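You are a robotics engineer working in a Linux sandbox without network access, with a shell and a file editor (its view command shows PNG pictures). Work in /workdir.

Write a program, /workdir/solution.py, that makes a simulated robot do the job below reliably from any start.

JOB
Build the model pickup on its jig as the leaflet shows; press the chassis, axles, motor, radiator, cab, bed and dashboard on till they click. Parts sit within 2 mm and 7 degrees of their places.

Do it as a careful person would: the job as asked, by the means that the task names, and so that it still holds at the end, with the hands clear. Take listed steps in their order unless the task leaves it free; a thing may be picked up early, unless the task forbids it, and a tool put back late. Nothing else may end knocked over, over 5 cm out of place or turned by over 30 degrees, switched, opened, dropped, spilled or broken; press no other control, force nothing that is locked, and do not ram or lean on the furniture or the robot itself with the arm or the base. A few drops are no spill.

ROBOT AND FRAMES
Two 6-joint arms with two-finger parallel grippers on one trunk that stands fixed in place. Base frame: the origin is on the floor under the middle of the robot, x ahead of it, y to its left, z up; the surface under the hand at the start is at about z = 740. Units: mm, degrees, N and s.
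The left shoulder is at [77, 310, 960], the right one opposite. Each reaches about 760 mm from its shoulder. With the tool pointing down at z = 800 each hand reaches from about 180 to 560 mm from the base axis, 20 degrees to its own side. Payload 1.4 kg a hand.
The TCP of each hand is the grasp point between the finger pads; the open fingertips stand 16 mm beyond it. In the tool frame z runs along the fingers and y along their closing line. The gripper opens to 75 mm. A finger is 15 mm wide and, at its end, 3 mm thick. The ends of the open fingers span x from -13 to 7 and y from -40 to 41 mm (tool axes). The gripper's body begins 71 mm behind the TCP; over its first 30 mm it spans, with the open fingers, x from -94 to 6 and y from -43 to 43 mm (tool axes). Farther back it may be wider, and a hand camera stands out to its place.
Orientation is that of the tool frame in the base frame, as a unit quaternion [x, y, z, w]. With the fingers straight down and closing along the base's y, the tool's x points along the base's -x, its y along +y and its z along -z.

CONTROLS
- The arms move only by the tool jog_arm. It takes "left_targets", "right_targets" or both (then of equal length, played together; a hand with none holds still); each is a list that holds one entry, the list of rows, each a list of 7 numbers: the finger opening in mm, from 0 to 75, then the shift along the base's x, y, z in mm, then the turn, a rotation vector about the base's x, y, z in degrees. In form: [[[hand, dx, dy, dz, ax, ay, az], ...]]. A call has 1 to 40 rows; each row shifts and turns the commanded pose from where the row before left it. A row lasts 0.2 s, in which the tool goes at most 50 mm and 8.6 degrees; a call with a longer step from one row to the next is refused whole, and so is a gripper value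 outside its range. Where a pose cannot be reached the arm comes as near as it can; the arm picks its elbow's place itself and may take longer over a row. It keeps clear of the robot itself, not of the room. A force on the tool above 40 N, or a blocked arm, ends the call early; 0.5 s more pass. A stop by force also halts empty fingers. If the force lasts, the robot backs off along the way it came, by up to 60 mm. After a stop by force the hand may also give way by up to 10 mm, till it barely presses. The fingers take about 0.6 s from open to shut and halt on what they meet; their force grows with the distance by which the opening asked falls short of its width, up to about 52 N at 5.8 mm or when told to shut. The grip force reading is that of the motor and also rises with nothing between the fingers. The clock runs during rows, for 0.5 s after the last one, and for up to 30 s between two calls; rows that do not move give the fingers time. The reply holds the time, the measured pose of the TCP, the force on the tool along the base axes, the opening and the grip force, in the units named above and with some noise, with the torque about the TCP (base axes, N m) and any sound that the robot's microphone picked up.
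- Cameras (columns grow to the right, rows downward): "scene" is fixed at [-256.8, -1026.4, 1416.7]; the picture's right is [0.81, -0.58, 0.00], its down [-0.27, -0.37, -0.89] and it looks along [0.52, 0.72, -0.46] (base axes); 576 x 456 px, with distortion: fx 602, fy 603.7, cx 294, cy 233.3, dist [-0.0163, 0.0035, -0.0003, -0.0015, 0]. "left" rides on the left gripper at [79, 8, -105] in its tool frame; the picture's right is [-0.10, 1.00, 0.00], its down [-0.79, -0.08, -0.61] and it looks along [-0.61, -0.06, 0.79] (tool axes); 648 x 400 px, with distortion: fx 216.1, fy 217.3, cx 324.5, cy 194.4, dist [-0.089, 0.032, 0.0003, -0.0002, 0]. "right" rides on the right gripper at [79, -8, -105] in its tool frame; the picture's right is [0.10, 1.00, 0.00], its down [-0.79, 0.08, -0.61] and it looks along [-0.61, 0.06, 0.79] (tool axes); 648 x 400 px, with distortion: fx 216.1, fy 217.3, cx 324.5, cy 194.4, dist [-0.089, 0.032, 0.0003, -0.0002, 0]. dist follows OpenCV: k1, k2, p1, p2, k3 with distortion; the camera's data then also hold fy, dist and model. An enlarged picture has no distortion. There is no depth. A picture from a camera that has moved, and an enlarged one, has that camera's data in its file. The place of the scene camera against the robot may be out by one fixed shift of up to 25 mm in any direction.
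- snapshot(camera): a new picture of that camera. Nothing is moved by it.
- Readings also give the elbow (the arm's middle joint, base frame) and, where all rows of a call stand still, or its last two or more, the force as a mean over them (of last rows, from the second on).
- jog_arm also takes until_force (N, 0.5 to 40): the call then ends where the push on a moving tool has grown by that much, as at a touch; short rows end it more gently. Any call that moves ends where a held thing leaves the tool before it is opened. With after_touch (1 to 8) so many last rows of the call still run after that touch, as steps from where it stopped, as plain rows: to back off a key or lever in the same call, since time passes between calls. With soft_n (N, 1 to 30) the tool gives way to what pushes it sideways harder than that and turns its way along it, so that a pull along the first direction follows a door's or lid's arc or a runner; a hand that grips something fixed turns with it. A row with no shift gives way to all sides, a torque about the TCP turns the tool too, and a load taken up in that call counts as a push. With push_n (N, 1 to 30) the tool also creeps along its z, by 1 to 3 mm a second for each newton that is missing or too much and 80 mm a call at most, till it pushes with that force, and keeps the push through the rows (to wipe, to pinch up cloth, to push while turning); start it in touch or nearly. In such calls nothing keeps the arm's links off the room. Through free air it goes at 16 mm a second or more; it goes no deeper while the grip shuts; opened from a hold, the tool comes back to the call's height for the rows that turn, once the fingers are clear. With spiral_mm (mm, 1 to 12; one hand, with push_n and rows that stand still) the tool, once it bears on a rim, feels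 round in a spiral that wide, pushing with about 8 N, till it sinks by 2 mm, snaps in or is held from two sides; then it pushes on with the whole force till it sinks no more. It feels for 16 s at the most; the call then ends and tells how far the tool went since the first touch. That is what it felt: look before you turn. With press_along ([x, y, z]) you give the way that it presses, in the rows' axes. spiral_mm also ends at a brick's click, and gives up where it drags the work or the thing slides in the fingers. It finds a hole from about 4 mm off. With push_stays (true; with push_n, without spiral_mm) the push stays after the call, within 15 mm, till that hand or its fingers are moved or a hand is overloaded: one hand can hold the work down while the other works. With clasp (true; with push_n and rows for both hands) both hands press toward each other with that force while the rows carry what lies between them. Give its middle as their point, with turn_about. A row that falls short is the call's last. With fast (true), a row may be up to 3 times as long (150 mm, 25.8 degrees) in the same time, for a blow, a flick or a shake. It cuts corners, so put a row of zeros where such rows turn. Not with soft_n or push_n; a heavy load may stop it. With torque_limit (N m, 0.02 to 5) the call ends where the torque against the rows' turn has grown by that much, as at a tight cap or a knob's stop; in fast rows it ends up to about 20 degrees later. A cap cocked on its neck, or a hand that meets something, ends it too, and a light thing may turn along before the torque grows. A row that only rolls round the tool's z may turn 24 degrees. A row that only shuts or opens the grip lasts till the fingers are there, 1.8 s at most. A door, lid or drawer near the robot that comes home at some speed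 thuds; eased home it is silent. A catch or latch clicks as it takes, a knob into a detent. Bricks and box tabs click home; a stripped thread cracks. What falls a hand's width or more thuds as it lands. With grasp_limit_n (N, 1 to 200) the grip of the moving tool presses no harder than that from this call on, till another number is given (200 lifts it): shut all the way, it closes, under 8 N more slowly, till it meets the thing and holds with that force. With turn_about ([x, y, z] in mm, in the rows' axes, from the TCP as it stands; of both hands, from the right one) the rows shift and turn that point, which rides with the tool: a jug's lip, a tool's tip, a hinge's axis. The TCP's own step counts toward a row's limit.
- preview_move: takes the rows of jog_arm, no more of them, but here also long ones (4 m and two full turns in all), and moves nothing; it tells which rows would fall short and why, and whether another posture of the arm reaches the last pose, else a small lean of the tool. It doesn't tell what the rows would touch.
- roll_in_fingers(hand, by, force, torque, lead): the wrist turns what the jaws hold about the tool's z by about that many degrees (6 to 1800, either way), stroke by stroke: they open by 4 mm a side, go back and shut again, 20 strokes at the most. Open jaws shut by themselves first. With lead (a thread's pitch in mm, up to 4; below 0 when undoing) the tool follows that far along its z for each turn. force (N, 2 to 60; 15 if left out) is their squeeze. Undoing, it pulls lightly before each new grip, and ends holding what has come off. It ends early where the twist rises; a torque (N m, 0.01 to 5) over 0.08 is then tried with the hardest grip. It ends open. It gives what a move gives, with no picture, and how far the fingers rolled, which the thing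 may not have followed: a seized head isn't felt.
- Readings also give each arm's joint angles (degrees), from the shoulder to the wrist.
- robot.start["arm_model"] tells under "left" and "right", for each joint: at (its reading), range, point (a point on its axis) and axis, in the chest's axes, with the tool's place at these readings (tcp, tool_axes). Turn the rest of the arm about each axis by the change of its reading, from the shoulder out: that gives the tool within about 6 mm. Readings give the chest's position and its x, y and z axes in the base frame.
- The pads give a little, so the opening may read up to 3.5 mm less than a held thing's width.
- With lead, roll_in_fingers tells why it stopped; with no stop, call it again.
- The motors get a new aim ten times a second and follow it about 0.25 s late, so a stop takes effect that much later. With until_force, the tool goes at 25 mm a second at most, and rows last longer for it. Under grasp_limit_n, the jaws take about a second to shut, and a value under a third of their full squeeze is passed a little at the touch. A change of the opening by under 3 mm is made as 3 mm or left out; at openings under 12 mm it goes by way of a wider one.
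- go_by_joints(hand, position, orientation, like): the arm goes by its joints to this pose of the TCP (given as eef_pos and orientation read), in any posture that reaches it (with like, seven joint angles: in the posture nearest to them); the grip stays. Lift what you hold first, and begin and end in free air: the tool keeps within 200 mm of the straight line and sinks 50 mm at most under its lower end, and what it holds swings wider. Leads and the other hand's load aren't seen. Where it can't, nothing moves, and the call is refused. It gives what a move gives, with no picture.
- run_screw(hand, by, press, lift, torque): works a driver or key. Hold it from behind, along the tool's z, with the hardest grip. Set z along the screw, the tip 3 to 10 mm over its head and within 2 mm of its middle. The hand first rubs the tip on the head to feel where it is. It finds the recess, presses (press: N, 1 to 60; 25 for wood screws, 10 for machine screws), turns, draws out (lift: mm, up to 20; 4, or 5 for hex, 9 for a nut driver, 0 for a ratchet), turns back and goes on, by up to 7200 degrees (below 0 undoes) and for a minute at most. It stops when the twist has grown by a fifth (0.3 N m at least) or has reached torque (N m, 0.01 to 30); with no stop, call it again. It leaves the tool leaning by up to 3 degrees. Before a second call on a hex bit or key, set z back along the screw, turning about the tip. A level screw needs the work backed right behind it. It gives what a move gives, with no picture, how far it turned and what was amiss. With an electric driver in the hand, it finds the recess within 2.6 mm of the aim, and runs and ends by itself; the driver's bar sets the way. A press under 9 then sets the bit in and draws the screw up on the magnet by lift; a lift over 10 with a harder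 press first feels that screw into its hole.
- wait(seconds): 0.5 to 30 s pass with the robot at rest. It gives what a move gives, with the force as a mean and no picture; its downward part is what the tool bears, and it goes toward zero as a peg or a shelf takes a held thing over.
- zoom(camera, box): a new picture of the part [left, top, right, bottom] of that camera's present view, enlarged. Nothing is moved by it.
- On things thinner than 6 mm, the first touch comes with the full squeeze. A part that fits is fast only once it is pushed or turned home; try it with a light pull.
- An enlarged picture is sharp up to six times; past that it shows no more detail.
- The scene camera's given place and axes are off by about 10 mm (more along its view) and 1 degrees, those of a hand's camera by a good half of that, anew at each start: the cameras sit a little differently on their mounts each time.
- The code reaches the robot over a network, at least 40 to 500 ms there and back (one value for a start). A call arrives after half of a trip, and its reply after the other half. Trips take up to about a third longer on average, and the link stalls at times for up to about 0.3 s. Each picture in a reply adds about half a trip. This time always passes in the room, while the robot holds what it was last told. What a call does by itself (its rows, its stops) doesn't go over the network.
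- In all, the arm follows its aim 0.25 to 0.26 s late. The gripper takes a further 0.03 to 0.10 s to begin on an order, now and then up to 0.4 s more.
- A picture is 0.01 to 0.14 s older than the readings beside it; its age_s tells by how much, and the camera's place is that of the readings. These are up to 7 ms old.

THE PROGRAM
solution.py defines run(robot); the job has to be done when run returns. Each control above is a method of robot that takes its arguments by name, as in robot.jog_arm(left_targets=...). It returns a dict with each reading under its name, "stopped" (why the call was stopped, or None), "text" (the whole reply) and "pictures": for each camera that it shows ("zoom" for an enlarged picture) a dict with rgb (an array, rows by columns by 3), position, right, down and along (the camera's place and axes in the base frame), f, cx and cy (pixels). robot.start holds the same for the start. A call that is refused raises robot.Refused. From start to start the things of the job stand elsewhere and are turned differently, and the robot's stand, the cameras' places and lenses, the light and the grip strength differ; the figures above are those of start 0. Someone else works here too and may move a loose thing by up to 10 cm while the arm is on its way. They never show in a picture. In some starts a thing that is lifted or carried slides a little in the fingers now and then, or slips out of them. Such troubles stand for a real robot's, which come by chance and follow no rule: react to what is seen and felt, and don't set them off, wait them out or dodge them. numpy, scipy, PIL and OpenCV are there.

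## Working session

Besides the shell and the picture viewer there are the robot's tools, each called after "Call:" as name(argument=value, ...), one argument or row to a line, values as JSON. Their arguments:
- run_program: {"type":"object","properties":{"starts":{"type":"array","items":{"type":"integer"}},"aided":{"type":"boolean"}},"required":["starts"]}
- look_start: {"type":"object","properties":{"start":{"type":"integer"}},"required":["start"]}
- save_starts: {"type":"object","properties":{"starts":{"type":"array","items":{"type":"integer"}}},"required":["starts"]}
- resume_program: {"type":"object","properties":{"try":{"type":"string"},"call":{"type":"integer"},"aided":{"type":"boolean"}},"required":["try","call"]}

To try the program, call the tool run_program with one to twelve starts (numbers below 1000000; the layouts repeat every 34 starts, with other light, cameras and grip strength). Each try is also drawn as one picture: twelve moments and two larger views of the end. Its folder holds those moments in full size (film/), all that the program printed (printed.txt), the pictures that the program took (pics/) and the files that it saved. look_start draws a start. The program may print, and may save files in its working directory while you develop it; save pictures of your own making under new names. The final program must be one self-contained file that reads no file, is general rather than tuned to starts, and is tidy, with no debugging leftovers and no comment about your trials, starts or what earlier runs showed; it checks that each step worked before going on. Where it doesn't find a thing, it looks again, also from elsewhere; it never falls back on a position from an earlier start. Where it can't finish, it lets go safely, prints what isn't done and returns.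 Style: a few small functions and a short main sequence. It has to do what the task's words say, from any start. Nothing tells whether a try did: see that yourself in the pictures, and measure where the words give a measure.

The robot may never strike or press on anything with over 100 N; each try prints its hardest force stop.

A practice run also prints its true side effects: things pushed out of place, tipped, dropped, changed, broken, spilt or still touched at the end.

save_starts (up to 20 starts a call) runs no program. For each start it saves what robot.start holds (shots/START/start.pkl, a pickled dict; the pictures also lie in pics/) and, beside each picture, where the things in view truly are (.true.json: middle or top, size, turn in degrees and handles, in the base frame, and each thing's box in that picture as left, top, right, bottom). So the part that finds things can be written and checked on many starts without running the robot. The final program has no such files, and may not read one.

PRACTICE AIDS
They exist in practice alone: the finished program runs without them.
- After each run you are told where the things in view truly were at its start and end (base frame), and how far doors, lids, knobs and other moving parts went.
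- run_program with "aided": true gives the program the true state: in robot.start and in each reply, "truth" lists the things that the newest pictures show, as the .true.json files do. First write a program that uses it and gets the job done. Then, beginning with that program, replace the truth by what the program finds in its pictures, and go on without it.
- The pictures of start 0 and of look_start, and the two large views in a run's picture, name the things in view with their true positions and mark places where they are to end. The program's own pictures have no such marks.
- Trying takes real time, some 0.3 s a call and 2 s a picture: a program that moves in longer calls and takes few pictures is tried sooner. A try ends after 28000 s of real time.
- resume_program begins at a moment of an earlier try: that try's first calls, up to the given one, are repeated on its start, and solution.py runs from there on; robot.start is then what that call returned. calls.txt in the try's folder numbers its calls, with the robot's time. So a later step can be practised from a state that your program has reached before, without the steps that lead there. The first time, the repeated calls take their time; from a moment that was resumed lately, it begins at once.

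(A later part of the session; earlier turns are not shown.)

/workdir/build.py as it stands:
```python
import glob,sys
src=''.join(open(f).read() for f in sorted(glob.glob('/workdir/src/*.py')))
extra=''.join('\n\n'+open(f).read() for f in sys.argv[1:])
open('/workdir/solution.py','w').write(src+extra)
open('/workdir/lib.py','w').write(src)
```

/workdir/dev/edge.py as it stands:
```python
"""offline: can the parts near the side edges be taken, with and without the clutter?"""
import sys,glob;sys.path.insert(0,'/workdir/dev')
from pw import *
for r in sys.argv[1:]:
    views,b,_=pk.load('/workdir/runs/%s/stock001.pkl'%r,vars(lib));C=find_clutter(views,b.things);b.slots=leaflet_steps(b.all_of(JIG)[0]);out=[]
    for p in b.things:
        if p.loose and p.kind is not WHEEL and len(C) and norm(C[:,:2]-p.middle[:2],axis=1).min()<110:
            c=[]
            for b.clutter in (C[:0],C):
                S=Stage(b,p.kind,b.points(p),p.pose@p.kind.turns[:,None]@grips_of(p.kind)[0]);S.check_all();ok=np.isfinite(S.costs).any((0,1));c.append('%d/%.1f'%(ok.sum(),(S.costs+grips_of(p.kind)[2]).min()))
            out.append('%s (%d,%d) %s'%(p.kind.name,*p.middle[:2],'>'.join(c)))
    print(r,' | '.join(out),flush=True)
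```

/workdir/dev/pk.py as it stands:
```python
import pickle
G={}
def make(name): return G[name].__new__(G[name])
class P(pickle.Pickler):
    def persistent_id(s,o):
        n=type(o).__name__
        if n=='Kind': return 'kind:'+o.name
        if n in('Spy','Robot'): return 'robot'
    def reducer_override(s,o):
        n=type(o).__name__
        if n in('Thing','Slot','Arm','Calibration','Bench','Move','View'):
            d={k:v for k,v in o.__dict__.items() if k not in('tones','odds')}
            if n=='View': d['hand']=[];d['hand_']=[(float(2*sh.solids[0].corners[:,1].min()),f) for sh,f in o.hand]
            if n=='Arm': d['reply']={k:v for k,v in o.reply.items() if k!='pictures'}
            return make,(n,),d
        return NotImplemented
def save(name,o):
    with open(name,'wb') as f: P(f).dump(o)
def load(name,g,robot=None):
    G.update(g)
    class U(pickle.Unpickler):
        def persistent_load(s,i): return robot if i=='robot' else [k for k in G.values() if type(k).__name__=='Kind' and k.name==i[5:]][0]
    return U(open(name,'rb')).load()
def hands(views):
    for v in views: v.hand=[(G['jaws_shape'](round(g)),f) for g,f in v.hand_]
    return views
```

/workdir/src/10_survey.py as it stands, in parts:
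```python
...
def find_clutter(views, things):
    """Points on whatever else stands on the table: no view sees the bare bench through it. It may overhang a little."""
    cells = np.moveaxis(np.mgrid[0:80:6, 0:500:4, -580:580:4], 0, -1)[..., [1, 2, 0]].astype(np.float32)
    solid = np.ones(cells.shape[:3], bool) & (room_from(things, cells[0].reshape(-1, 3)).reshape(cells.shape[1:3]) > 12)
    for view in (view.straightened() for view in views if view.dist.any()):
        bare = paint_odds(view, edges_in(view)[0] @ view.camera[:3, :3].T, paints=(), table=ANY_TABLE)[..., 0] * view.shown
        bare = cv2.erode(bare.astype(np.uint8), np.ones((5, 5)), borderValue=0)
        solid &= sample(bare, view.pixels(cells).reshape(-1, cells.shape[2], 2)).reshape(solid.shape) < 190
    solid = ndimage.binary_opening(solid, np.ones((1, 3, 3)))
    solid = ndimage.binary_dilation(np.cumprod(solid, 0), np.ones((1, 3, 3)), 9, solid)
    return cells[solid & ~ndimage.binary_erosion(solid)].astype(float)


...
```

View /tmp/m.png

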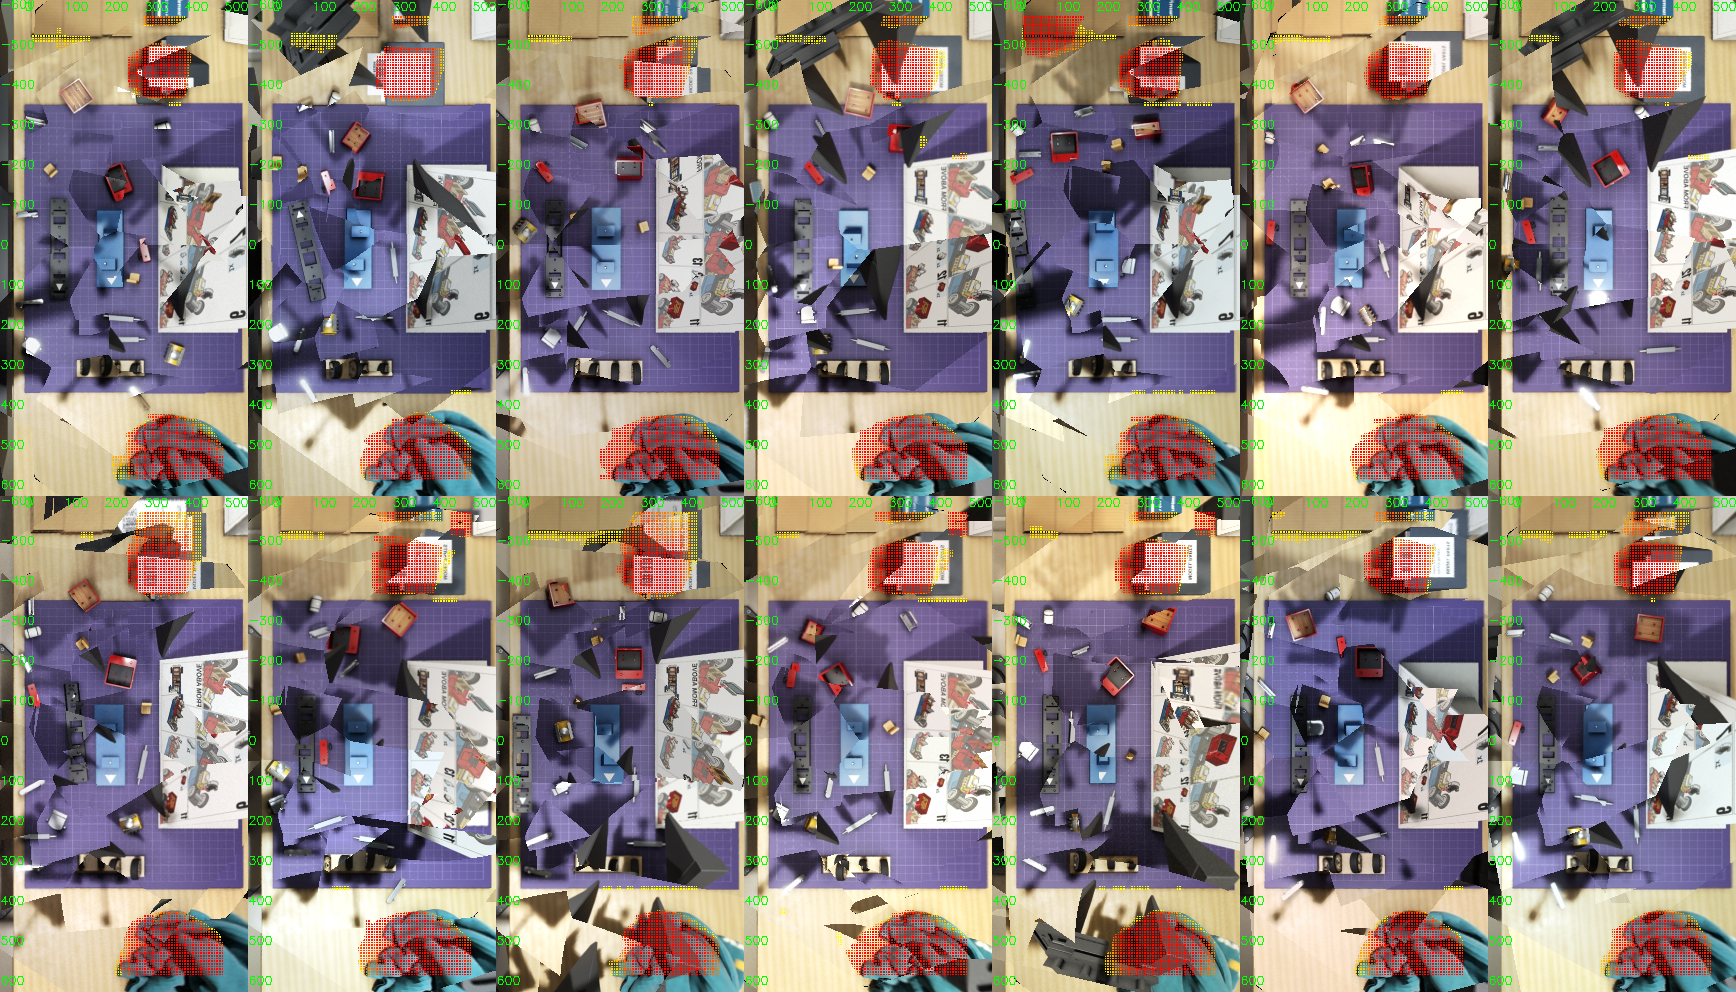

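```bash
cd /workdir && export OMP_NUM_THREADS=1 OPENBLAS_NUM_THREADS=1; sed -i 's/solid = ndimage.binary_opening(solid, np.ones((1, 3, 3)))/solid = ndimage.binary_opening(solid, np.ones((3, 3, 3)))/' src/10_survey.py; python build.py dev/h.py; sed -i "s/print(r,' | '.join(out),flush=True)/print(r,(abs(C[:,1])<368).sum(),' | '.join(out),flush=True)/" dev/edge.py; (python dev/edge.py 049_start49 049_start77 049_start47 046_start41 049_start50 049_start85 049_start48 > /tmp/e1 &  python dev/edge.py 044_start36 044_start39 044_start35 044_start37 044_start42 045_start45 045_start46 046_start53 > /tmp/e2; wait); cat /tmp/e1 /tmp/e2
```

```text
049_start49 0 tank (343,-309) 166/0.6>94/0.6 | bumper (289,377) 62/1.3>16/2.3
049_start77 0 
049_start47 0 bed (178,-343) 178/0.4>167/0.4 | roll bar (320,-289) 143/2.0>143/2.0
046_start41 134 cab (333,-266) 13/2.3>13/2.3 | bed (225,-369) 116/0.9>88/2.0
049_start50 0 bed (325,-298) 170/0.4>122/0.4
049_start85 0 
049_start48 15 bed (317,-307) 174/0.4>132/0.4
044_start36 0 tank (315,-343) 58/2.5>18/3.8 | bumper (193,380) 47/1.0>38/1.3
044_start39 0 
044_start35 0 bed (312,-304) 63/0.9>51/1.0 | bumper (304,371) 56/2.0>2/5.7
044_start37 0 tank (340,-307) 30/2.7>30/2.7 | roll bar (253,-327) 298/1.2>298/1.5
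044_start42 0 tank (225,-339) 120/0.6>108/0.6 | roll bar (341,-302) 132/2.1>60/2.1
045_start45 0 bed (347,-303) 105/0.8>97/0.8
045_start46 0 tank (168,-375) 140/0.7>124/0.7
046_start53 0 bed (337,-291) 77/0.8>77/0.8
```

```bash
cd /workdir && cat dev/arg.json && ls && wc -l src/*.py
```

```text
{"bad":6,"state":"049_start50/s1465.pkl","final":true}
__pycache__
backup
build.py
close0.pkl
dev
lib.py
m.png
m2.png
mont.py
pics
runs
shots
solution.py
src
start0
   128 src/01_geometry.py
   173 src/02_views.py
   192 src/03_shapes.py
   124 src/04_parts.py
   292 src/05_arm.py
   132 src/06_fitting.py
   121 src/07_kinds.py
   248 src/08_bench.py
   276 src/09_finding.py
    92 src/09b_tumbled.py
    86 src/10_survey.py
   301 src/11_planning.py
   531 src/12_handling.py
  2696 total
```

```bash
cd /workdir && echo '{"bad":6}' > dev/arg.json && python build.py dev/h.py && python -m py_compile solution.py && wc -l solution.py && tar czf backup/$(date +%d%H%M).tgz src dev/*.py && cat dev/sum.sh && cat build.py
```

```text
2861 solution.py
#!/bin/bash
# sum.sh NNN : digest of a batch
for d in /workdir/runs/$1_start*; do echo "== ${d##*/} $(grep END $d/log.txt) | $(tail -1 $d/printed.txt | cut -c1-120)"
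grep -n "MISHAP\|GIVE\|False\|NONE\|!!\|UNSURE\|likeliest\|missing \['\|ASKEW" $d/log.txt | cut -c1-${2:-170} | head -${3:-14}; done
import glob,sys
src=''.join(open(f).read() for f in sorted(glob.glob('/workdir/src/*.py')))
extra=''.join('\n\n'+open(f).read() for f in sys.argv[1:])
open('/workdir/solution.py','w').write(src+extra)
open('/workdir/lib.py','w').write(src)
```

Call:
run_program(
  starts=[83,77,84,69,70,82],
)

```text
start 83: the program ran to its end; ended at 2900 s after 2461 calls; force stops 0; side effects: none; picture: runs/051_start83/film.png
truly, at the start (base frame, mm): chrome truck bumper middle [477.0, 388.0, 752.0], turned -37.0 degrees; whitewall wheel middle [334.0, 311.0, 773.0], turned -90.0 degrees; whitewall wheel middle [380.0, 311.0, 773.0], turned -90.0 degrees; chrome truck bumper middle [202.0, 145.0, 754.0], turned -97.0 degrees; whitewall wheel middle [426.0, 311.0, 773.0], turned -90.0 degrees; whitewall wheel middle [472.0, 311.0, 773.0], turned -90.0 degrees; tan bucket seat middle [466.0, 89.0, 763.0], turned 98.0 degrees; tan bucket seat middle [252.0, -187.0, 763.0], turned 48.0 degrees; chrome windshield middle [195.0, -73.0, 761.0], turned 84.0 degrees; chrome roll bar middle [212.0, -310.0, 769.0], turned -77.0 degrees; white fuel tank middle [531.0, -300.0, 760.0], turned -105.0 degrees; black chassis middle [273.0, 10.0, 754.0], turned -90.0 degrees; gray axle middle [430.0, 182.0, 751.0], turned 95.0 degrees; gray axle middle [443.0, 237.0, 751.0], turned -90.0 degrees; yellow truck motor middle [560.0, 270.0, 765.0], turned -71.0 degrees; chrome radiator shell middle [206.0, 252.0, 753.0], turned -56.0 degrees
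truly, at the end (base frame, mm): chrome truck bumper middle [403.0, -108.0, 796.0], turned 90.0 degrees; whitewall wheel middle [361.0, -78.0, 793.0], turned -89.0 degrees; whitewall wheel middle [360.0, 108.0, 793.0], turned -88.0 degrees; chrome truck bumper middle [402.0, 129.0, 796.0], turned -90.0 degrees; whitewall wheel middle [445.0, 109.0, 793.0], turned -89.0 degrees; whitewall wheel middle [447.0, -77.0, 793.0], turned -90.0 degrees; tan bucket seat middle [417.0, -19.0, 815.0], turned -91.0 degrees; tan bucket seat middle [390.0, -19.0, 815.0], turned -90.0 degrees; chrome windshield middle [403.0, 21.0, 842.0], turned -89.0 degrees; chrome roll bar middle [403.0, -51.0, 828.0], turned 90.0 degrees; white fuel tank middle [403.0, -80.0, 818.0], turned -90.0 degrees; black chassis middle [403.0, 10.0, 786.0], turned -90.0 degrees; gray axle middle [403.0, 108.0, 793.0], turned 91.0 degrees; yellow truck motor middle [403.0, 57.0, 807.0], turned -89.0 degrees; chrome radiator shell middle [403.0, 91.0, 809.0], turned -89.0 degrees; red truck cab middle [403.0, -3.0, 805.0], turned -89.0 degrees
radiator: it has slid in the fingers
Not built in: wheel.

start 77: the program ran to its end; ended at 2031 s after 1357 calls; force stops 0; side effects: none; picture: runs/051_start77/film.png
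truly, at the start (base frame, mm): chrome truck bumper middle [278.0, 264.0, 754.0], turned 147.0 degrees; whitewall wheel middle [334.0, 211.0, 773.0], turned -90.0 degrees; whitewall wheel middle [380.0, 211.0, 773.0], turned -90.0 degrees; chrome truck bumper middle [254.0, 139.0, 754.0], turned 19.0 degrees; whitewall wheel middle [426.0, 211.0, 773.0], turned -90.0 degrees; whitewall wheel middle [472.0, 211.0, 773.0], turned -90.0 degrees; tan bucket seat middle [204.0, -311.0, 763.0], turned 92.0 degrees; tan bucket seat middle [265.0, -286.0, 763.0], turned 80.0 degrees; chrome windshield middle [334.0, -359.0, 761.0], turned 178.0 degrees; chrome roll bar middle [269.0, -440.0, 769.0], turned -114.0 degrees; white fuel tank middle [341.0, -468.0, 754.0], turned 21.0 degrees; black chassis middle [275.0, -79.0, 754.0], turned 77.0 degrees; gray axle middle [443.0, 85.0, 751.0], turned -90.0 degrees; gray axle middle [491.0, -53.0, 751.0], turned 174.0 degrees; yellow truck motor middle [333.0, 105.0, 765.0], turned -90.0 degrees; chrome radiator shell middle [200.0, 120.0, 753.0], turned 164.0 degrees
truly, at the end (base frame, mm): chrome truck bumper middle [403.0, -209.0, 796.0], turned 90.0 degrees; whitewall wheel middle [361.0, -177.0, 793.0], turned -91.0 degrees; whitewall wheel middle [361.0, 8.0, 793.0], turned -90.0 degrees; chrome truck bumper middle [403.0, 29.0, 796.0], turned -90.0 degrees; whitewall wheel middle [446.0, 8.0, 793.0], turned -90.0 degrees; whitewall wheel middle [445.0, -178.0, 793.0], turned -91.0 degrees; tan bucket seat middle [416.0, -119.0, 815.0], turned -90.0 degrees; tan bucket seat middle [389.0, -119.0, 815.0], turned -90.0 degrees; chrome windshield middle [403.0, -79.0, 842.0], turned -90.0 degrees; chrome roll bar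 middle [403.0, -151.0, 828.0], turned -91.0 degrees; white fuel tank middle [403.0, -180.0, 818.0], turned 90.0 degrees; black chassis middle [403.0, -90.0, 786.0], turned -90.0 degrees; gray axle middle [403.0, 8.0, 793.0], turned -90.0 degrees; gray axle middle [403.0, -178.0, 793.0], turned 89.0 degrees; yellow truck motor middle [403.0, -43.0, 807.0], turned -90.0 degrees; chrome radiator shell middle [403.0, -9.0, 809.0], turned -89.0 degrees
The pickup is built.

start 84: the program ran to its end; ended at 2563 s after 2036 calls; force stops 0; side effects: none; picture: runs/051_start84/film.png
truly, at the start (base frame, mm): chrome truck bumper middle [212.0, 327.0, 754.0], turned -99.0 degrees; whitewall wheel middle [334.0, 311.0, 773.0], turned -90.0 degrees; whitewall wheel middle [380.0, 311.0, 773.0], turned -90.0 degrees; chrome truck bumper middle [208.0, 268.0, 754.0], turned 17.0 degrees; whitewall wheel middle [426.0, 311.0, 773.0], turned -90.0 degrees; whitewall wheel middle [472.0, 311.0, 773.0], turned -90.0 degrees; tan bucket seat middle [417.0, -193.0, 763.0], turned 95.0 degrees; tan bucket seat middle [444.0, -244.0, 763.0], turned 74.0 degrees; chrome windshield middle [222.0, -225.0, 761.0], turned 89.0 degrees; chrome roll bar middle [353.0, -335.0, 769.0], turned -107.0 degrees; white fuel tank middle [191.0, -288.0, 760.0], turned -46.0 degrees; black chassis middle [201.0, 35.0, 754.0], turned 83.0 degrees; gray axle middle [443.0, 185.0, 751.0], turned -90.0 degrees; gray axle middle [443.0, 237.0, 751.0], turned -90.0 degrees; yellow truck motor middle [332.0, 154.0, 765.0], turned 120.0 degrees; chrome radiator shell middle [466.0, 58.0, 753.0], turned -171.0 degrees
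truly, at the end (base frame, mm): chrome truck bumper middle [403.0, -108.0, 796.0], turned 90.0 degrees; whitewall wheel middle [361.0, -78.0, 793.0], turned -90.0 degrees; whitewall wheel middle [361.0, 108.0, 793.0], turned -90.0 degrees; chrome truck bumper middle [403.0, 129.0, 796.0], turned -90.0 degrees; whitewall wheel middle [445.0, 108.0, 793.0], turned -90.0 degrees; whitewall wheel middle [445.0, -78.0, 793.0], turned -90.0 degrees; tan bucket seat middle [389.0, -19.0, 815.0], turned -90.0 degrees; tan bucket seat middle [416.0, -19.0, 815.0], turned -90.0 degrees; chrome windshield middle [403.0, 21.0, 842.0], turned -90.0 degrees; chrome roll bar middle [403.0, -51.0, 828.0], turned -90.0 degrees; white fuel tank middle [403.0, -80.0, 818.0], turned -90.0 degrees; black chassis middle [403.0, 10.0, 786.0], turned -90.0 degrees; gray axle middle [403.0, 108.0, 793.0], turned -90.0 degrees; yellow truck motor middle [403.0, 57.0, 807.0], turned -90.0 degrees; chrome radiator shell middle [403.0, 91.0, 809.0], turned -89.0 degrees; red truck cab middle [403.0, -3.0, 805.0], turned -90.0 degrees
chassis: the hand has met something
The pickup is built.

start 69: the program ran to its end; ended at 2105 s after 1699 calls; force stops 0; side effects: none; picture: runs/051_start69/film.png
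truly, at the start (base frame, mm): chrome truck bumper middle [592.0, 331.0, 752.0], turned -147.0 degrees; whitewall wheel middle [434.0, 261.0, 773.0], turned -90.0 degrees; whitewall wheel middle [480.0, 261.0, 773.0], turned -90.0 degrees; chrome truck bumper middle [346.0, 230.0, 754.0], turned -90.0 degrees; whitewall wheel middle [526.0, 261.0, 773.0], turned -90.0 degrees; whitewall wheel middle [572.0, 261.0, 773.0], turned -90.0 degrees; tan bucket seat middle [292.0, -126.0, 763.0], turned 74.0 degrees; tan bucket seat middle [350.0, -254.0, 763.0], turned 164.0 degrees; chrome windshield middle [483.0, -232.0, 761.0], turned 49.0 degrees; chrome roll bar middle [399.0, -324.0, 769.0], turned 73.0 degrees; white fuel tank middle [388.0, -391.0, 760.0], turned 14.0 degrees; black chassis middle [373.0, -40.0, 754.0], turned -90.0 degrees; gray axle middle [423.0, 156.0, 751.0], turned 71.0 degrees; gray axle middle [541.0, 203.0, 751.0], turned -81.0 degrees; yellow truck motor middle [297.0, 29.0, 765.0], turned 37.0 degrees; chrome radiator shell middle [299.0, 109.0, 753.0], turned 107.0 degrees
truly, at the end (base frame, mm): chrome truck bumper middle [503.0, -158.0, 796.0], turned 90.0 degrees; whitewall wheel middle [461.0, -128.0, 793.0], turned -90.0 degrees; whitewall wheel middle [461.0, 58.0, 793.0], turned -90.0 degrees; chrome truck bumper middle [503.0, 79.0, 796.0], turned -90.0 degrees; whitewall wheel middle [546.0, 58.0, 793.0], turned -90.0 degrees; whitewall wheel middle [546.0, -128.0, 793.0], turned -90.0 degrees; tan bucket seat middle [490.0, -68.0, 815.0], turned -90.0 degrees; tan bucket seat middle [517.0, -68.0, 815.0], turned -90.0 degrees; chrome windshield middle [503.0, -29.0, 842.0], turned 90.0 degrees; chrome roll bar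 middle [503.0, -101.0, 828.0], turned 90.0 degrees; white fuel tank middle [503.0, -130.0, 818.0], turned -90.0 degrees; black chassis middle [503.0, -40.0, 786.0], turned -90.0 degrees; gray axle middle [503.0, 58.0, 793.0], turned 90.0 degrees; gray axle middle [504.0, -128.0, 793.0], turned -90.0 degrees; yellow truck motor middle [503.0, 7.0, 807.0], turned -90.0 degrees; chrome radiator shell middle [503.0, 41.0, 809.0], turned -90.0 degrees
The pickup is built.

start 70: the program ran to its end; ended at 4020 s after 3120 calls; force stops 0; side effects: none; picture: runs/051_start70/film.png
truly, at the start (base frame, mm): chrome truck bumper middle [531.0, 391.0, 751.0], turned -41.0 degrees; whitewall wheel middle [484.0, 311.0, 773.0], turned -90.0 degrees; whitewall wheel middle [530.0, 311.0, 773.0], turned -90.0 degrees; chrome truck bumper middle [429.0, 188.0, 754.0], turned -74.0 degrees; whitewall wheel middle [576.0, 311.0, 773.0], turned -90.0 degrees; whitewall wheel middle [622.0, 311.0, 773.0], turned -90.0 degrees; tan bucket seat middle [375.0, -108.0, 763.0], turned -178.0 degrees; tan bucket seat middle [695.0, -246.0, 763.0], turned 78.0 degrees; chrome windshield middle [423.0, -240.0, 761.0], turned -90.0 degrees; chrome roll bar middle [321.0, -156.0, 763.0], turned 5.0 degrees; white fuel tank middle [653.0, -333.0, 760.0], turned 140.0 degrees; black chassis middle [454.0, 6.0, 754.0], turned -90.0 degrees; gray axle middle [407.0, 68.0, 751.0], turned -178.0 degrees; gray axle middle [702.0, 262.0, 751.0], turned -94.0 degrees; yellow truck motor middle [332.0, 51.0, 764.0], turned -175.0 degrees; chrome radiator shell middle [553.0, 132.0, 753.0], turned -79.0 degrees
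truly, at the end (base frame, mm): chrome truck bumper middle [553.0, -108.0, 796.0], turned 90.0 degrees; whitewall wheel middle [510.0, -78.0, 793.0], turned -90.0 degrees; whitewall wheel middle [509.0, 108.0, 793.0], turned -90.0 degrees; chrome truck bumper middle [552.0, 129.0, 796.0], turned -90.0 degrees; whitewall wheel middle [594.0, 108.0, 793.0], turned -90.0 degrees; whitewall wheel middle [595.0, -78.0, 793.0], turned -90.0 degrees; tan bucket seat middle [539.0, -18.0, 815.0], turned -89.0 degrees; tan bucket seat middle [566.0, -18.0, 815.0], turned -90.0 degrees; chrome windshield middle [553.0, 22.0, 842.0], turned -90.0 degrees; chrome roll bar middle [553.0, -51.0, 828.0], turned -89.0 degrees; white fuel tank middle [553.0, -80.0, 818.0], turned -90.0 degrees; black chassis middle [553.0, 10.0, 786.0], turned -90.0 degrees; gray axle middle [552.0, 108.0, 793.0], turned -90.0 degrees; gray axle middle [553.0, -78.0, 793.0], turned -90.0 degrees; yellow truck motor middle [552.0, 57.0, 807.0], turned -90.0 degrees; chrome radiator shell middle [552.0, 91.0, 809.0], turned -90.0 degrees
seat: it is not in its place
roll bar: it does not go onto its pegs
bumper: no bumper is to be seen
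The pickup is built.

start 82: the program ran to its end; ended at 3305 s after 2515 calls; force stops 0; side effects: none; picture: runs/051_start82/film.png
truly, at the start (base frame, mm): chrome truck bumper middle [388.0, 418.0, 754.0], turned -84.0 degrees; whitewall wheel middle [334.0, 361.0, 773.0], turned -90.0 degrees; whitewall wheel middle [380.0, 361.0, 773.0], turned -90.0 degrees; chrome truck bumper middle [197.0, 312.0, 754.0], turned 27.0 degrees; whitewall wheel middle [426.0, 361.0, 773.0], turned -90.0 degrees; whitewall wheel middle [472.0, 361.0, 773.0], turned -90.0 degrees; tan bucket seat middle [212.0, -57.0, 763.0], turned -67.0 degrees; tan bucket seat middle [337.0, 124.0, 763.0], turned -32.0 degrees; chrome windshield middle [405.0, -156.0, 761.0], turned 14.0 degrees; chrome roll bar middle [291.0, -239.0, 769.0], turned -36.0 degrees; white fuel tank middle [352.0, -229.0, 760.0], turned -141.0 degrees; black chassis middle [273.0, 60.0, 754.0], turned -90.0 degrees; gray axle middle [495.0, 122.0, 751.0], turned 0.0 degrees; gray axle middle [443.0, 287.0, 751.0], turned -90.0 degrees; yellow truck motor middle [333.0, 255.0, 765.0], turned -90.0 degrees; chrome radiator shell middle [221.0, 235.0, 753.0], turned 35.0 degrees
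truly, at the end (base frame, mm): chrome truck bumper middle [403.0, 179.0, 796.0], turned -90.0 degrees; whitewall wheel middle [361.0, -28.0, 793.0], turned -90.0 degrees; whitewall wheel middle [361.0, 158.0, 793.0], turned -90.0 degrees; chrome truck bumper middle [403.0, -58.0, 796.0], turned 89.0 degrees; whitewall wheel middle [446.0, 158.0, 793.0], turned -90.0 degrees; whitewall wheel middle [445.0, -28.0, 793.0], turned -90.0 degrees; tan bucket seat middle [389.0, 32.0, 815.0], turned -90.0 degrees; tan bucket seat middle [416.0, 32.0, 815.0], turned -90.0 degrees; chrome windshield middle [403.0, 71.0, 842.0], turned 90.0 degrees; chrome roll bar middle [402.0, -1.0, 828.0], turned 90.0 degrees; white fuel tank middle [403.0, -30.0, 818.0], turned -90.0 degrees; black chassis middle [403.0, 60.0, 786.0], turned -90.0 degrees; gray axle middle [403.0, 158.0, 793.0], turned 90.0 degrees; gray axle middle [403.0, -28.0, 793.0], turned -90.0 degrees; yellow truck motor middle [403.0, 107.0, 807.0], turned -90.0 degrees; chrome radiator shell middle [403.0, 141.0, 809.0], turned -90.0 degrees
bumper: it is not in its place
The pickup is built.
```

```bash
cd /workdir && bash dev/sum.sh 051 170 14; grep -n "REVIEW\|PUSH IN\|PRESS\|NUDGE" runs/051_start83/log.txt | tail -40 | cut -c1-200
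```

```text
== 051_start69 END call 1699 clock 2105 real 1437 cpu 200 MB 649 | The pickup is built.
3:    likeliest 4 q0.80 (215,0,18) up1.00 | q0.80 (215,0,18) up1.00 | q0.73 (215,0,18) up1.00 | q0.73 (215,0,18) up1.00
86:  !! 357 jog_arm new stopped in row 6 (left hand): the arm was blocked; the commanded pose is now the measured one
118:  inspect 32 wheel True q0.70 [236.9 301.5  28.1] up1.00 ASKEW [-1.5  0.3  1.3 -0.1 -0.9  1. ] 2 views 7s 
197:    fit 53 push_home q0.81 [ 0.3  0.3  0.7 -0.2  0.1  0. ] UNSURE
232:    likeliest 2 q0.57 (74,166,20) up1.00 | q0.57 (74,166,20) up1.00 | q0.28 (74,165,20) up1.00 | q0.28 (74,165,20) up1.00
233:    likeliest 4 q0.59 (74,166,21) up1.00 | q0.59 (75,166,20) up1.00 | q0.40 (74,166,21) up1.00 | q0.04 (74,179,6) up0.03
391:    likeliest 3 q0.74 (214,11,96) up1.00 | q0.74 (214,11,96) up1.00
392:  inspect 119 windshield True q0.74 [214.7  11.1  96. ] up1.00 ASKEW [-0.3  0.1  0.3  0.3  0.2 -0. ] 3 views 11s 
483:  inspect 156 bumper True q0.77 [305.  371.3   6.2] up0.99 ASKEW [-0.3  0.1  0.1 -0.2 -0.3  0.7] 2 views 7s 
517:    likeliest 3 q0.77 (172,98,47) up1.00 | q0.27 (175,88,25) up1.00 | q0.25 (173,110,22) up1.00
518:  inspect 169 wheel True q0.77 [172.7  98.4  47. ] up1.00 ASKEW [-0.7  0.3 -0.5 -2.4  0.4  0.3] 3 views 18s 
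521:    likeliest 3 q0.81 (172,-87,47) up1.00 | q0.33 (175,-77,27) up1.00 | q0.27 (175,-98,24) up1.00 | q0.06 (177,-98,10) up0.00
522:  inspect 172 wheel True q0.81 [172.4 -87.5  47.8] up1.00 ASKEW [-1.2  0.1  0.2 -0.5 -0.1  0.1] 3 views 16s 
523:    likeliest 3 q0.74 (258,-87,47) up1.00 | q0.47 (259,-79,23) up1.00 | q0.35 (268,-95,21) up1.00 | q0.16 (268,-118,18) up1.00
== 051_start70 END call 3120 clock 4020 real 2541 cpu 420 MB 861 | The pickup is built.
2:  stock 1 take_stock 164s missing ['bed', 'bumper'] clutter 14206 jig q75 (215,0); rack q61 (215,300); chassis q72 (116,-3); axle q75 (69,58); axle q72 (364,251); wheel
3:    likeliest 4 q0.78 (215,0,18) up1.00 | q0.78 (215,0,18) up1.00 | q0.72 (215,0,18) up1.00 | q0.72 (215,0,18) up1.00
191:    fit 55 see_load q0.85 [-0.1  0.  -0.   0.   0.1 -0.1] UNSURE
192:    fit 56 see_truck q0.61 [-1.   1.2 -0.   0.   0.   0. ] at slot [-1.   1.2] UNSURE
206:    fit 57 see_load q0.85 [-0.1  0.  -0.   0.   0.2 -0.1] UNSURE
207:    fit 58 see_truck q0.56 [-0.4 -0.5 -0.   0.  -0.  -0.1] at slot [-0.6 -0.5] UNSURE
220:    fit 59 push_home q0.87 [ 0.8 -0.8 -0.2  0.  -0.7  0.5] UNSURE
225:  inspect 62 motor True q0.69 [-5.2 41.1 18.2] up0.97 ASKEW [ -0.4  -0.4  -0.  -44.5   1.3 173.9] 2 views 10s 
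274:    creep enter 2 [ 1.  -0.3  5.7] False
323:    likeliest 3 q0.30 (199,-29,68) up1.00 | q0.22 (200,-30,71) up1.00
324:    likeliest 4 q0.61 (211,-30,71) up0.90 | q0.27 (199,-29,71) up1.00 | q0.18 (200,-30,71) up1.00
325:    likeliest 3 q0.69 (212,-30,71) up0.90 | q0.13 (211,-30,71) up0.88 | q0.03 (172,-17,10) up-0.00 | q0.00 (172,-23,10) up-0.00
326:  inspect 95 seat True q0.69 [212.2 -30.4  71.6] up0.90 ASKEW [ 2.7 -1.9  4.6 -0.1 26.3  0.3] 3 views 37s 
327:  MISHAP 1057 it is not in its place ['is_home', 'height_in']
== 051_start77 END call 1357 clock 2031 real 1321 cpu 251 MB 826 | The pickup is built.
3:    likeliest 4 q0.77 (215,0,18) up1.00 | q0.77 (215,0,18) up1.00 | q0.70 (215,0,18) up1.00 | q0.70 (215,0,18) up1.00
149:    fit 50 push_home q0.84 [-0.6 -0.3  0.1  0.  -0.1 -0.1] UNSURE
338:    likeliest 3 q0.71 (214,11,95) up1.00 | q0.71 (214,11,95) up1.00
339:  inspect 113 windshield True q0.71 [214.7  11.3  95.8] up1.00 ASKEW [  -0.3   -0.1    0.1   -0.2   -0.3 -179.4] 3 views 10s 
357:    likeliest 2 q0.57 (152,-378,9) up1.00 | q0.57 (152,-378,9) up1.00 | q0.57 (152,-378,9) up1.00 | q0.56 (152,-378,9) up1.00
358:    likeliest 4 q0.59 (152,-378,9) up1.00 | q0.59 (152,-378,9) up1.00 | q0.35 (154,-377,11) up-0.01 | q0.33 (150,-379,11) up0.26
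420:  inspect 145 bumper True q0.58 [ 89.3 353.4   9.4] up1.00  [-2.  -0.9  1.5  0.6  2.2 -0.5] 2 views 8s UNSURE
454:    likeliest 3 q0.78 (173,98,47) up1.00 | q0.20 (176,112,22) up1.00 | q0.15 (163,93,22) up1.00 | q-0.98 (176,74,11) up-0.00
455:  inspect 158 wheel True q0.78 [173.3  98.5  47.2] up1.00 ASKEW [-1.2  0.  -0.2 -0.1  0.2  0.1] 3 views 18s 
458:    likeliest 3 q0.80 (172,-87,47) up1.00 | q0.31 (173,-77,20) up1.00 | q0.18 (172,-96,22) up1.00 | q0.15 (150,-93,24) up1.00
459:  inspect 161 wheel True q0.80 [172.7 -87.1  47.5] up1.00 ASKEW [-0.2  0.4  0.1  0.7 -0.1 -0.4] 3 views 13s 
466:    likeliest 3 q0.62 (215,10,95) up1.00 | q0.61 (215,10,95) up1.00
467:  inspect 168 windshield True q0.62 [215.8  10.8  95.2] up1.00 ASKEW [-0.1 -0.6 -0.5 -0.1  0.2  0.4] 3 views 8s 
472:    likeliest 3 q0.70 (215,119,50) up1.00 | q0.59 (215,116,50) up1.00 | q0.16 (232,144,5) up-0.91 | q0.13 (242,115,6) up0.01
== 051_start82 END call 2515 clock 3305 real 2160 cpu 392 MB 829 | The pickup is built.
3:    likeliest 4 q0.77 (215,0,18) up1.00 | q0.77 (215,0,18) up1.00 | q0.72 (215,0,18) up1.00 | q0.72 (215,0,18) up1.00
268:    likeliest 2 q0.03 (210,181,17) up1.00 | q-0.04 (212,180,17) up1.00
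269:    likeliest 4 q0.26 (270,134,23) up-0.99 | q0.26 (275,126,26) up-0.40 | q-0.04 (213,180,17) up1.00 | q-0.03 (210,180,16) up1.00
270:  inspect 86 seat False q0.66 [213.5 181.2  17.1] up1.00  [0. 0. 0. 0. 0. 0.] 4 views 22s 
303:  plan dashboard NONE 6.8s
304:  plan dashboard NONE 6.0s
305:  plan dashboard NONE 6.8s
306:  aside dashboard NONE
412:    likeliest 3 q0.55 (215,11,96) up1.00 | q0.54 (215,11,96) up1.00
413:    likeliest 4 q0.59 (214,11,96) up1.00 | q0.59 (214,11,96) up1.00
414:  inspect 124 windshield True q0.59 [215.   11.4  96.4] up1.00 ASKEW [  -0.     0.4    0.7    0.3    1.2 -179.7] 5 views 22s 
434:    likeliest 3 q0.68 (215,-78,56) up1.00 | q0.56 (215,-78,56) up1.00 | q0.20 (183,-108,25) up0.01 | q0.16 (185,-103,29) up-0.01
435:  inspect 133 bed True q0.68 [215.4 -78.7  56.1] up1.00 ASKEW [ 0.2 -0.2  0.9 -0.2 -0.2 -0.1] 3 views 8s 
548:    likeliest 3 q0.76 (172,98,47) up1.00 | q0.24 (180,111,24) up1.00 | q0.19 (170,89,22) up1.00 | q0.06 (165,101,25) up1.00
== 051_start83 END call 2461 clock 2900 real 2006 cpu 432 MB 839 | Not built in: wheel.
3:    likeliest 4 q0.73 (215,0,19) up1.00 | q0.73 (215,0,19) up1.00 | q0.68 (215,0,18) up1.00 | q0.68 (215,0,18) up1.00
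198:    likeliest 2 q0.57 (73,27,6) up-0.01 | q0.57 (73,27,6) up-0.01 | q0.33 (73,27,6) up-0.03 | q0.27 (73,28,6) up0.00
199:    likeliest 4 q0.61 (73,28,7) up-0.01 | q0.61 (73,28,7) up-0.01 | q0.28 (73,29,6) up-0.02 | q0.31 (73,27,6) up-0.02
230:    likeliest 2 q0.54 (76,30,20) up1.00 | q0.54 (76,30,20) up1.00 | q0.39 (75,29,20) up1.00 | q0.39 (75,29,20) up1.00
231:    likeliest 4 q0.56 (75,29,20) up1.00 | q0.56 (75,29,20) up1.00 | q0.34 (75,30,20) up1.00 | q0.07 (66,23,7) up-0.01
233:    likeliest 2 q0.57 (75,30,20) up1.00 | q0.57 (75,30,20) up1.00 | q0.29 (75,30,20) up1.00 | q0.28 (75,30,20) up1.00
234:    likeliest 4 q0.54 (75,29,20) up1.00 | q0.54 (75,29,20) up1.00 | q0.34 (75,30,20) up1.00 | q0.17 (75,46,20) up1.00
260:    creep set_down 3 [0.4 0.1 4.2] False
268:  MISHAP 958 it has slid in the fingers ['carry', 'mount']
269:    likeliest 2 q0.56 (74,31,20) up1.00 | q0.56 (74,31,20) up1.00 | q0.35 (74,30,19) up1.00 | q0.35 (74,30,19) up1.00
270:    likeliest 4 q0.54 (74,31,20) up1.00 | q0.54 (74,31,20) up1.00 | q0.33 (74,31,19) up1.00 | q0.08 (81,19,7) up0.04
369:    likeliest 2 q0.54 (296,10,8) up1.00 | q0.51 (305,8,8) up1.00 | q0.28 (295,9,9) up-0.76 | q0.25 (294,8,10) up-0.02
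370:    likeliest 4 q0.55 (296,10,8) up1.00 | q0.55 (296,10,8) up1.00 | q0.50 (306,8,8) up1.00 | q0.28 (294,10,11) up-0.76
371:  inspect 121 dashboard True q0.61 [296.9  10.6   8.6] up1.00  [  0.2   0.6   0.5   3.1  -0.  179.7] 2 views 35s UNSURE
== 051_start84 END call 2036 clock 2562 real 1780 cpu 387 MB 858 | The pickup is built.
3:    likeliest 4 q0.77 (215,0,19) up1.00 | q0.77 (215,0,19) up1.00 | q0.70 (215,0,19) up1.00 | q0.70 (215,0,19) up1.00
52:  MISHAP 302 the hand has met something ['carry', 'set_down', 'travel']
53:    likeliest 4 q0.76 (76,-118,8) up1.00 | q0.74 (76,-118,8) up1.00 | q0.75 (76,-118,2) up-1.00 | q0.74 (76,-118,2) up-1.00
307:    likeliest 2 q0.58 (176,-241,8) up1.00 | q0.58 (176,-241,8) up1.00 | q0.35 (175,-242,10) up-0.77 | q0.27 (173,-238,10) up-0.03
308:    likeliest 4 q0.58 (176,-241,8) up1.00 | q0.58 (176,-241,8) up1.00 | q0.39 (184,-236,8) up1.00 | q0.31 (175,-242,12) up-0.75
310:    likeliest 2 q0.56 (176,-241,8) up1.00 | q0.56 (176,-241,9) up1.00 | q0.28 (185,-237,8) up-0.78 | q0.13 (179,-240,8) up1.00
311:    likeliest 4 q0.57 (176,-241,8) up1.00 | q0.56 (176,-241,8) up1.00 | q0.29 (184,-236,7) up-0.76 | q0.23 (182,-237,8) up1.00
365:    likeliest 3 q0.65 (215,10,95) up1.00 | q0.65 (215,10,95) up1.00
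366:  inspect 128 windshield True q0.65 [215.5  10.8  95. ] up1.00 ASKEW [   0.    -0.3   -0.7   -0.5   -0.2 -179.7] 3 views 14s 
518:    likeliest 3 q0.68 (171,97,47) up1.00 | q0.33 (175,88,24) up1.00 | q0.33 (174,108,25) up1.00 | q0.04 (176,130,8) up0.01
519:  inspect 183 wheel True q0.68 [171.4  97.9  47.3] up1.00 ASKEW [-2.5 -0.2 -0.2  2.4 -0.2  0.9] 3 views 15s 
521:    likeliest 3 q0.80 (257,98,47) up1.00 | q0.29 (252,113,23) up1.00 | q0.18 (263,86,24) up1.00 | q0.14 (265,75,26) up1.00
522:  inspect 184 wheel True q0.80 [257.5  98.3  47.4] up1.00 ASKEW [-0.4  0.6 -0.1  1.2  0.1  0.2] 3 views 15s 
523:    likeliest 3 q0.81 (171,-87,47) up1.00 | q0.23 (172,-84,21) up1.00 | q0.18 (171,-96,23) up1.00 | q0.00 (164,-118,8) up-0.00
583:REVIEW call 1871
614:  PUSH IN right -5/25 (60, 60) 11s
705:REVIEWED ['wheel']
```

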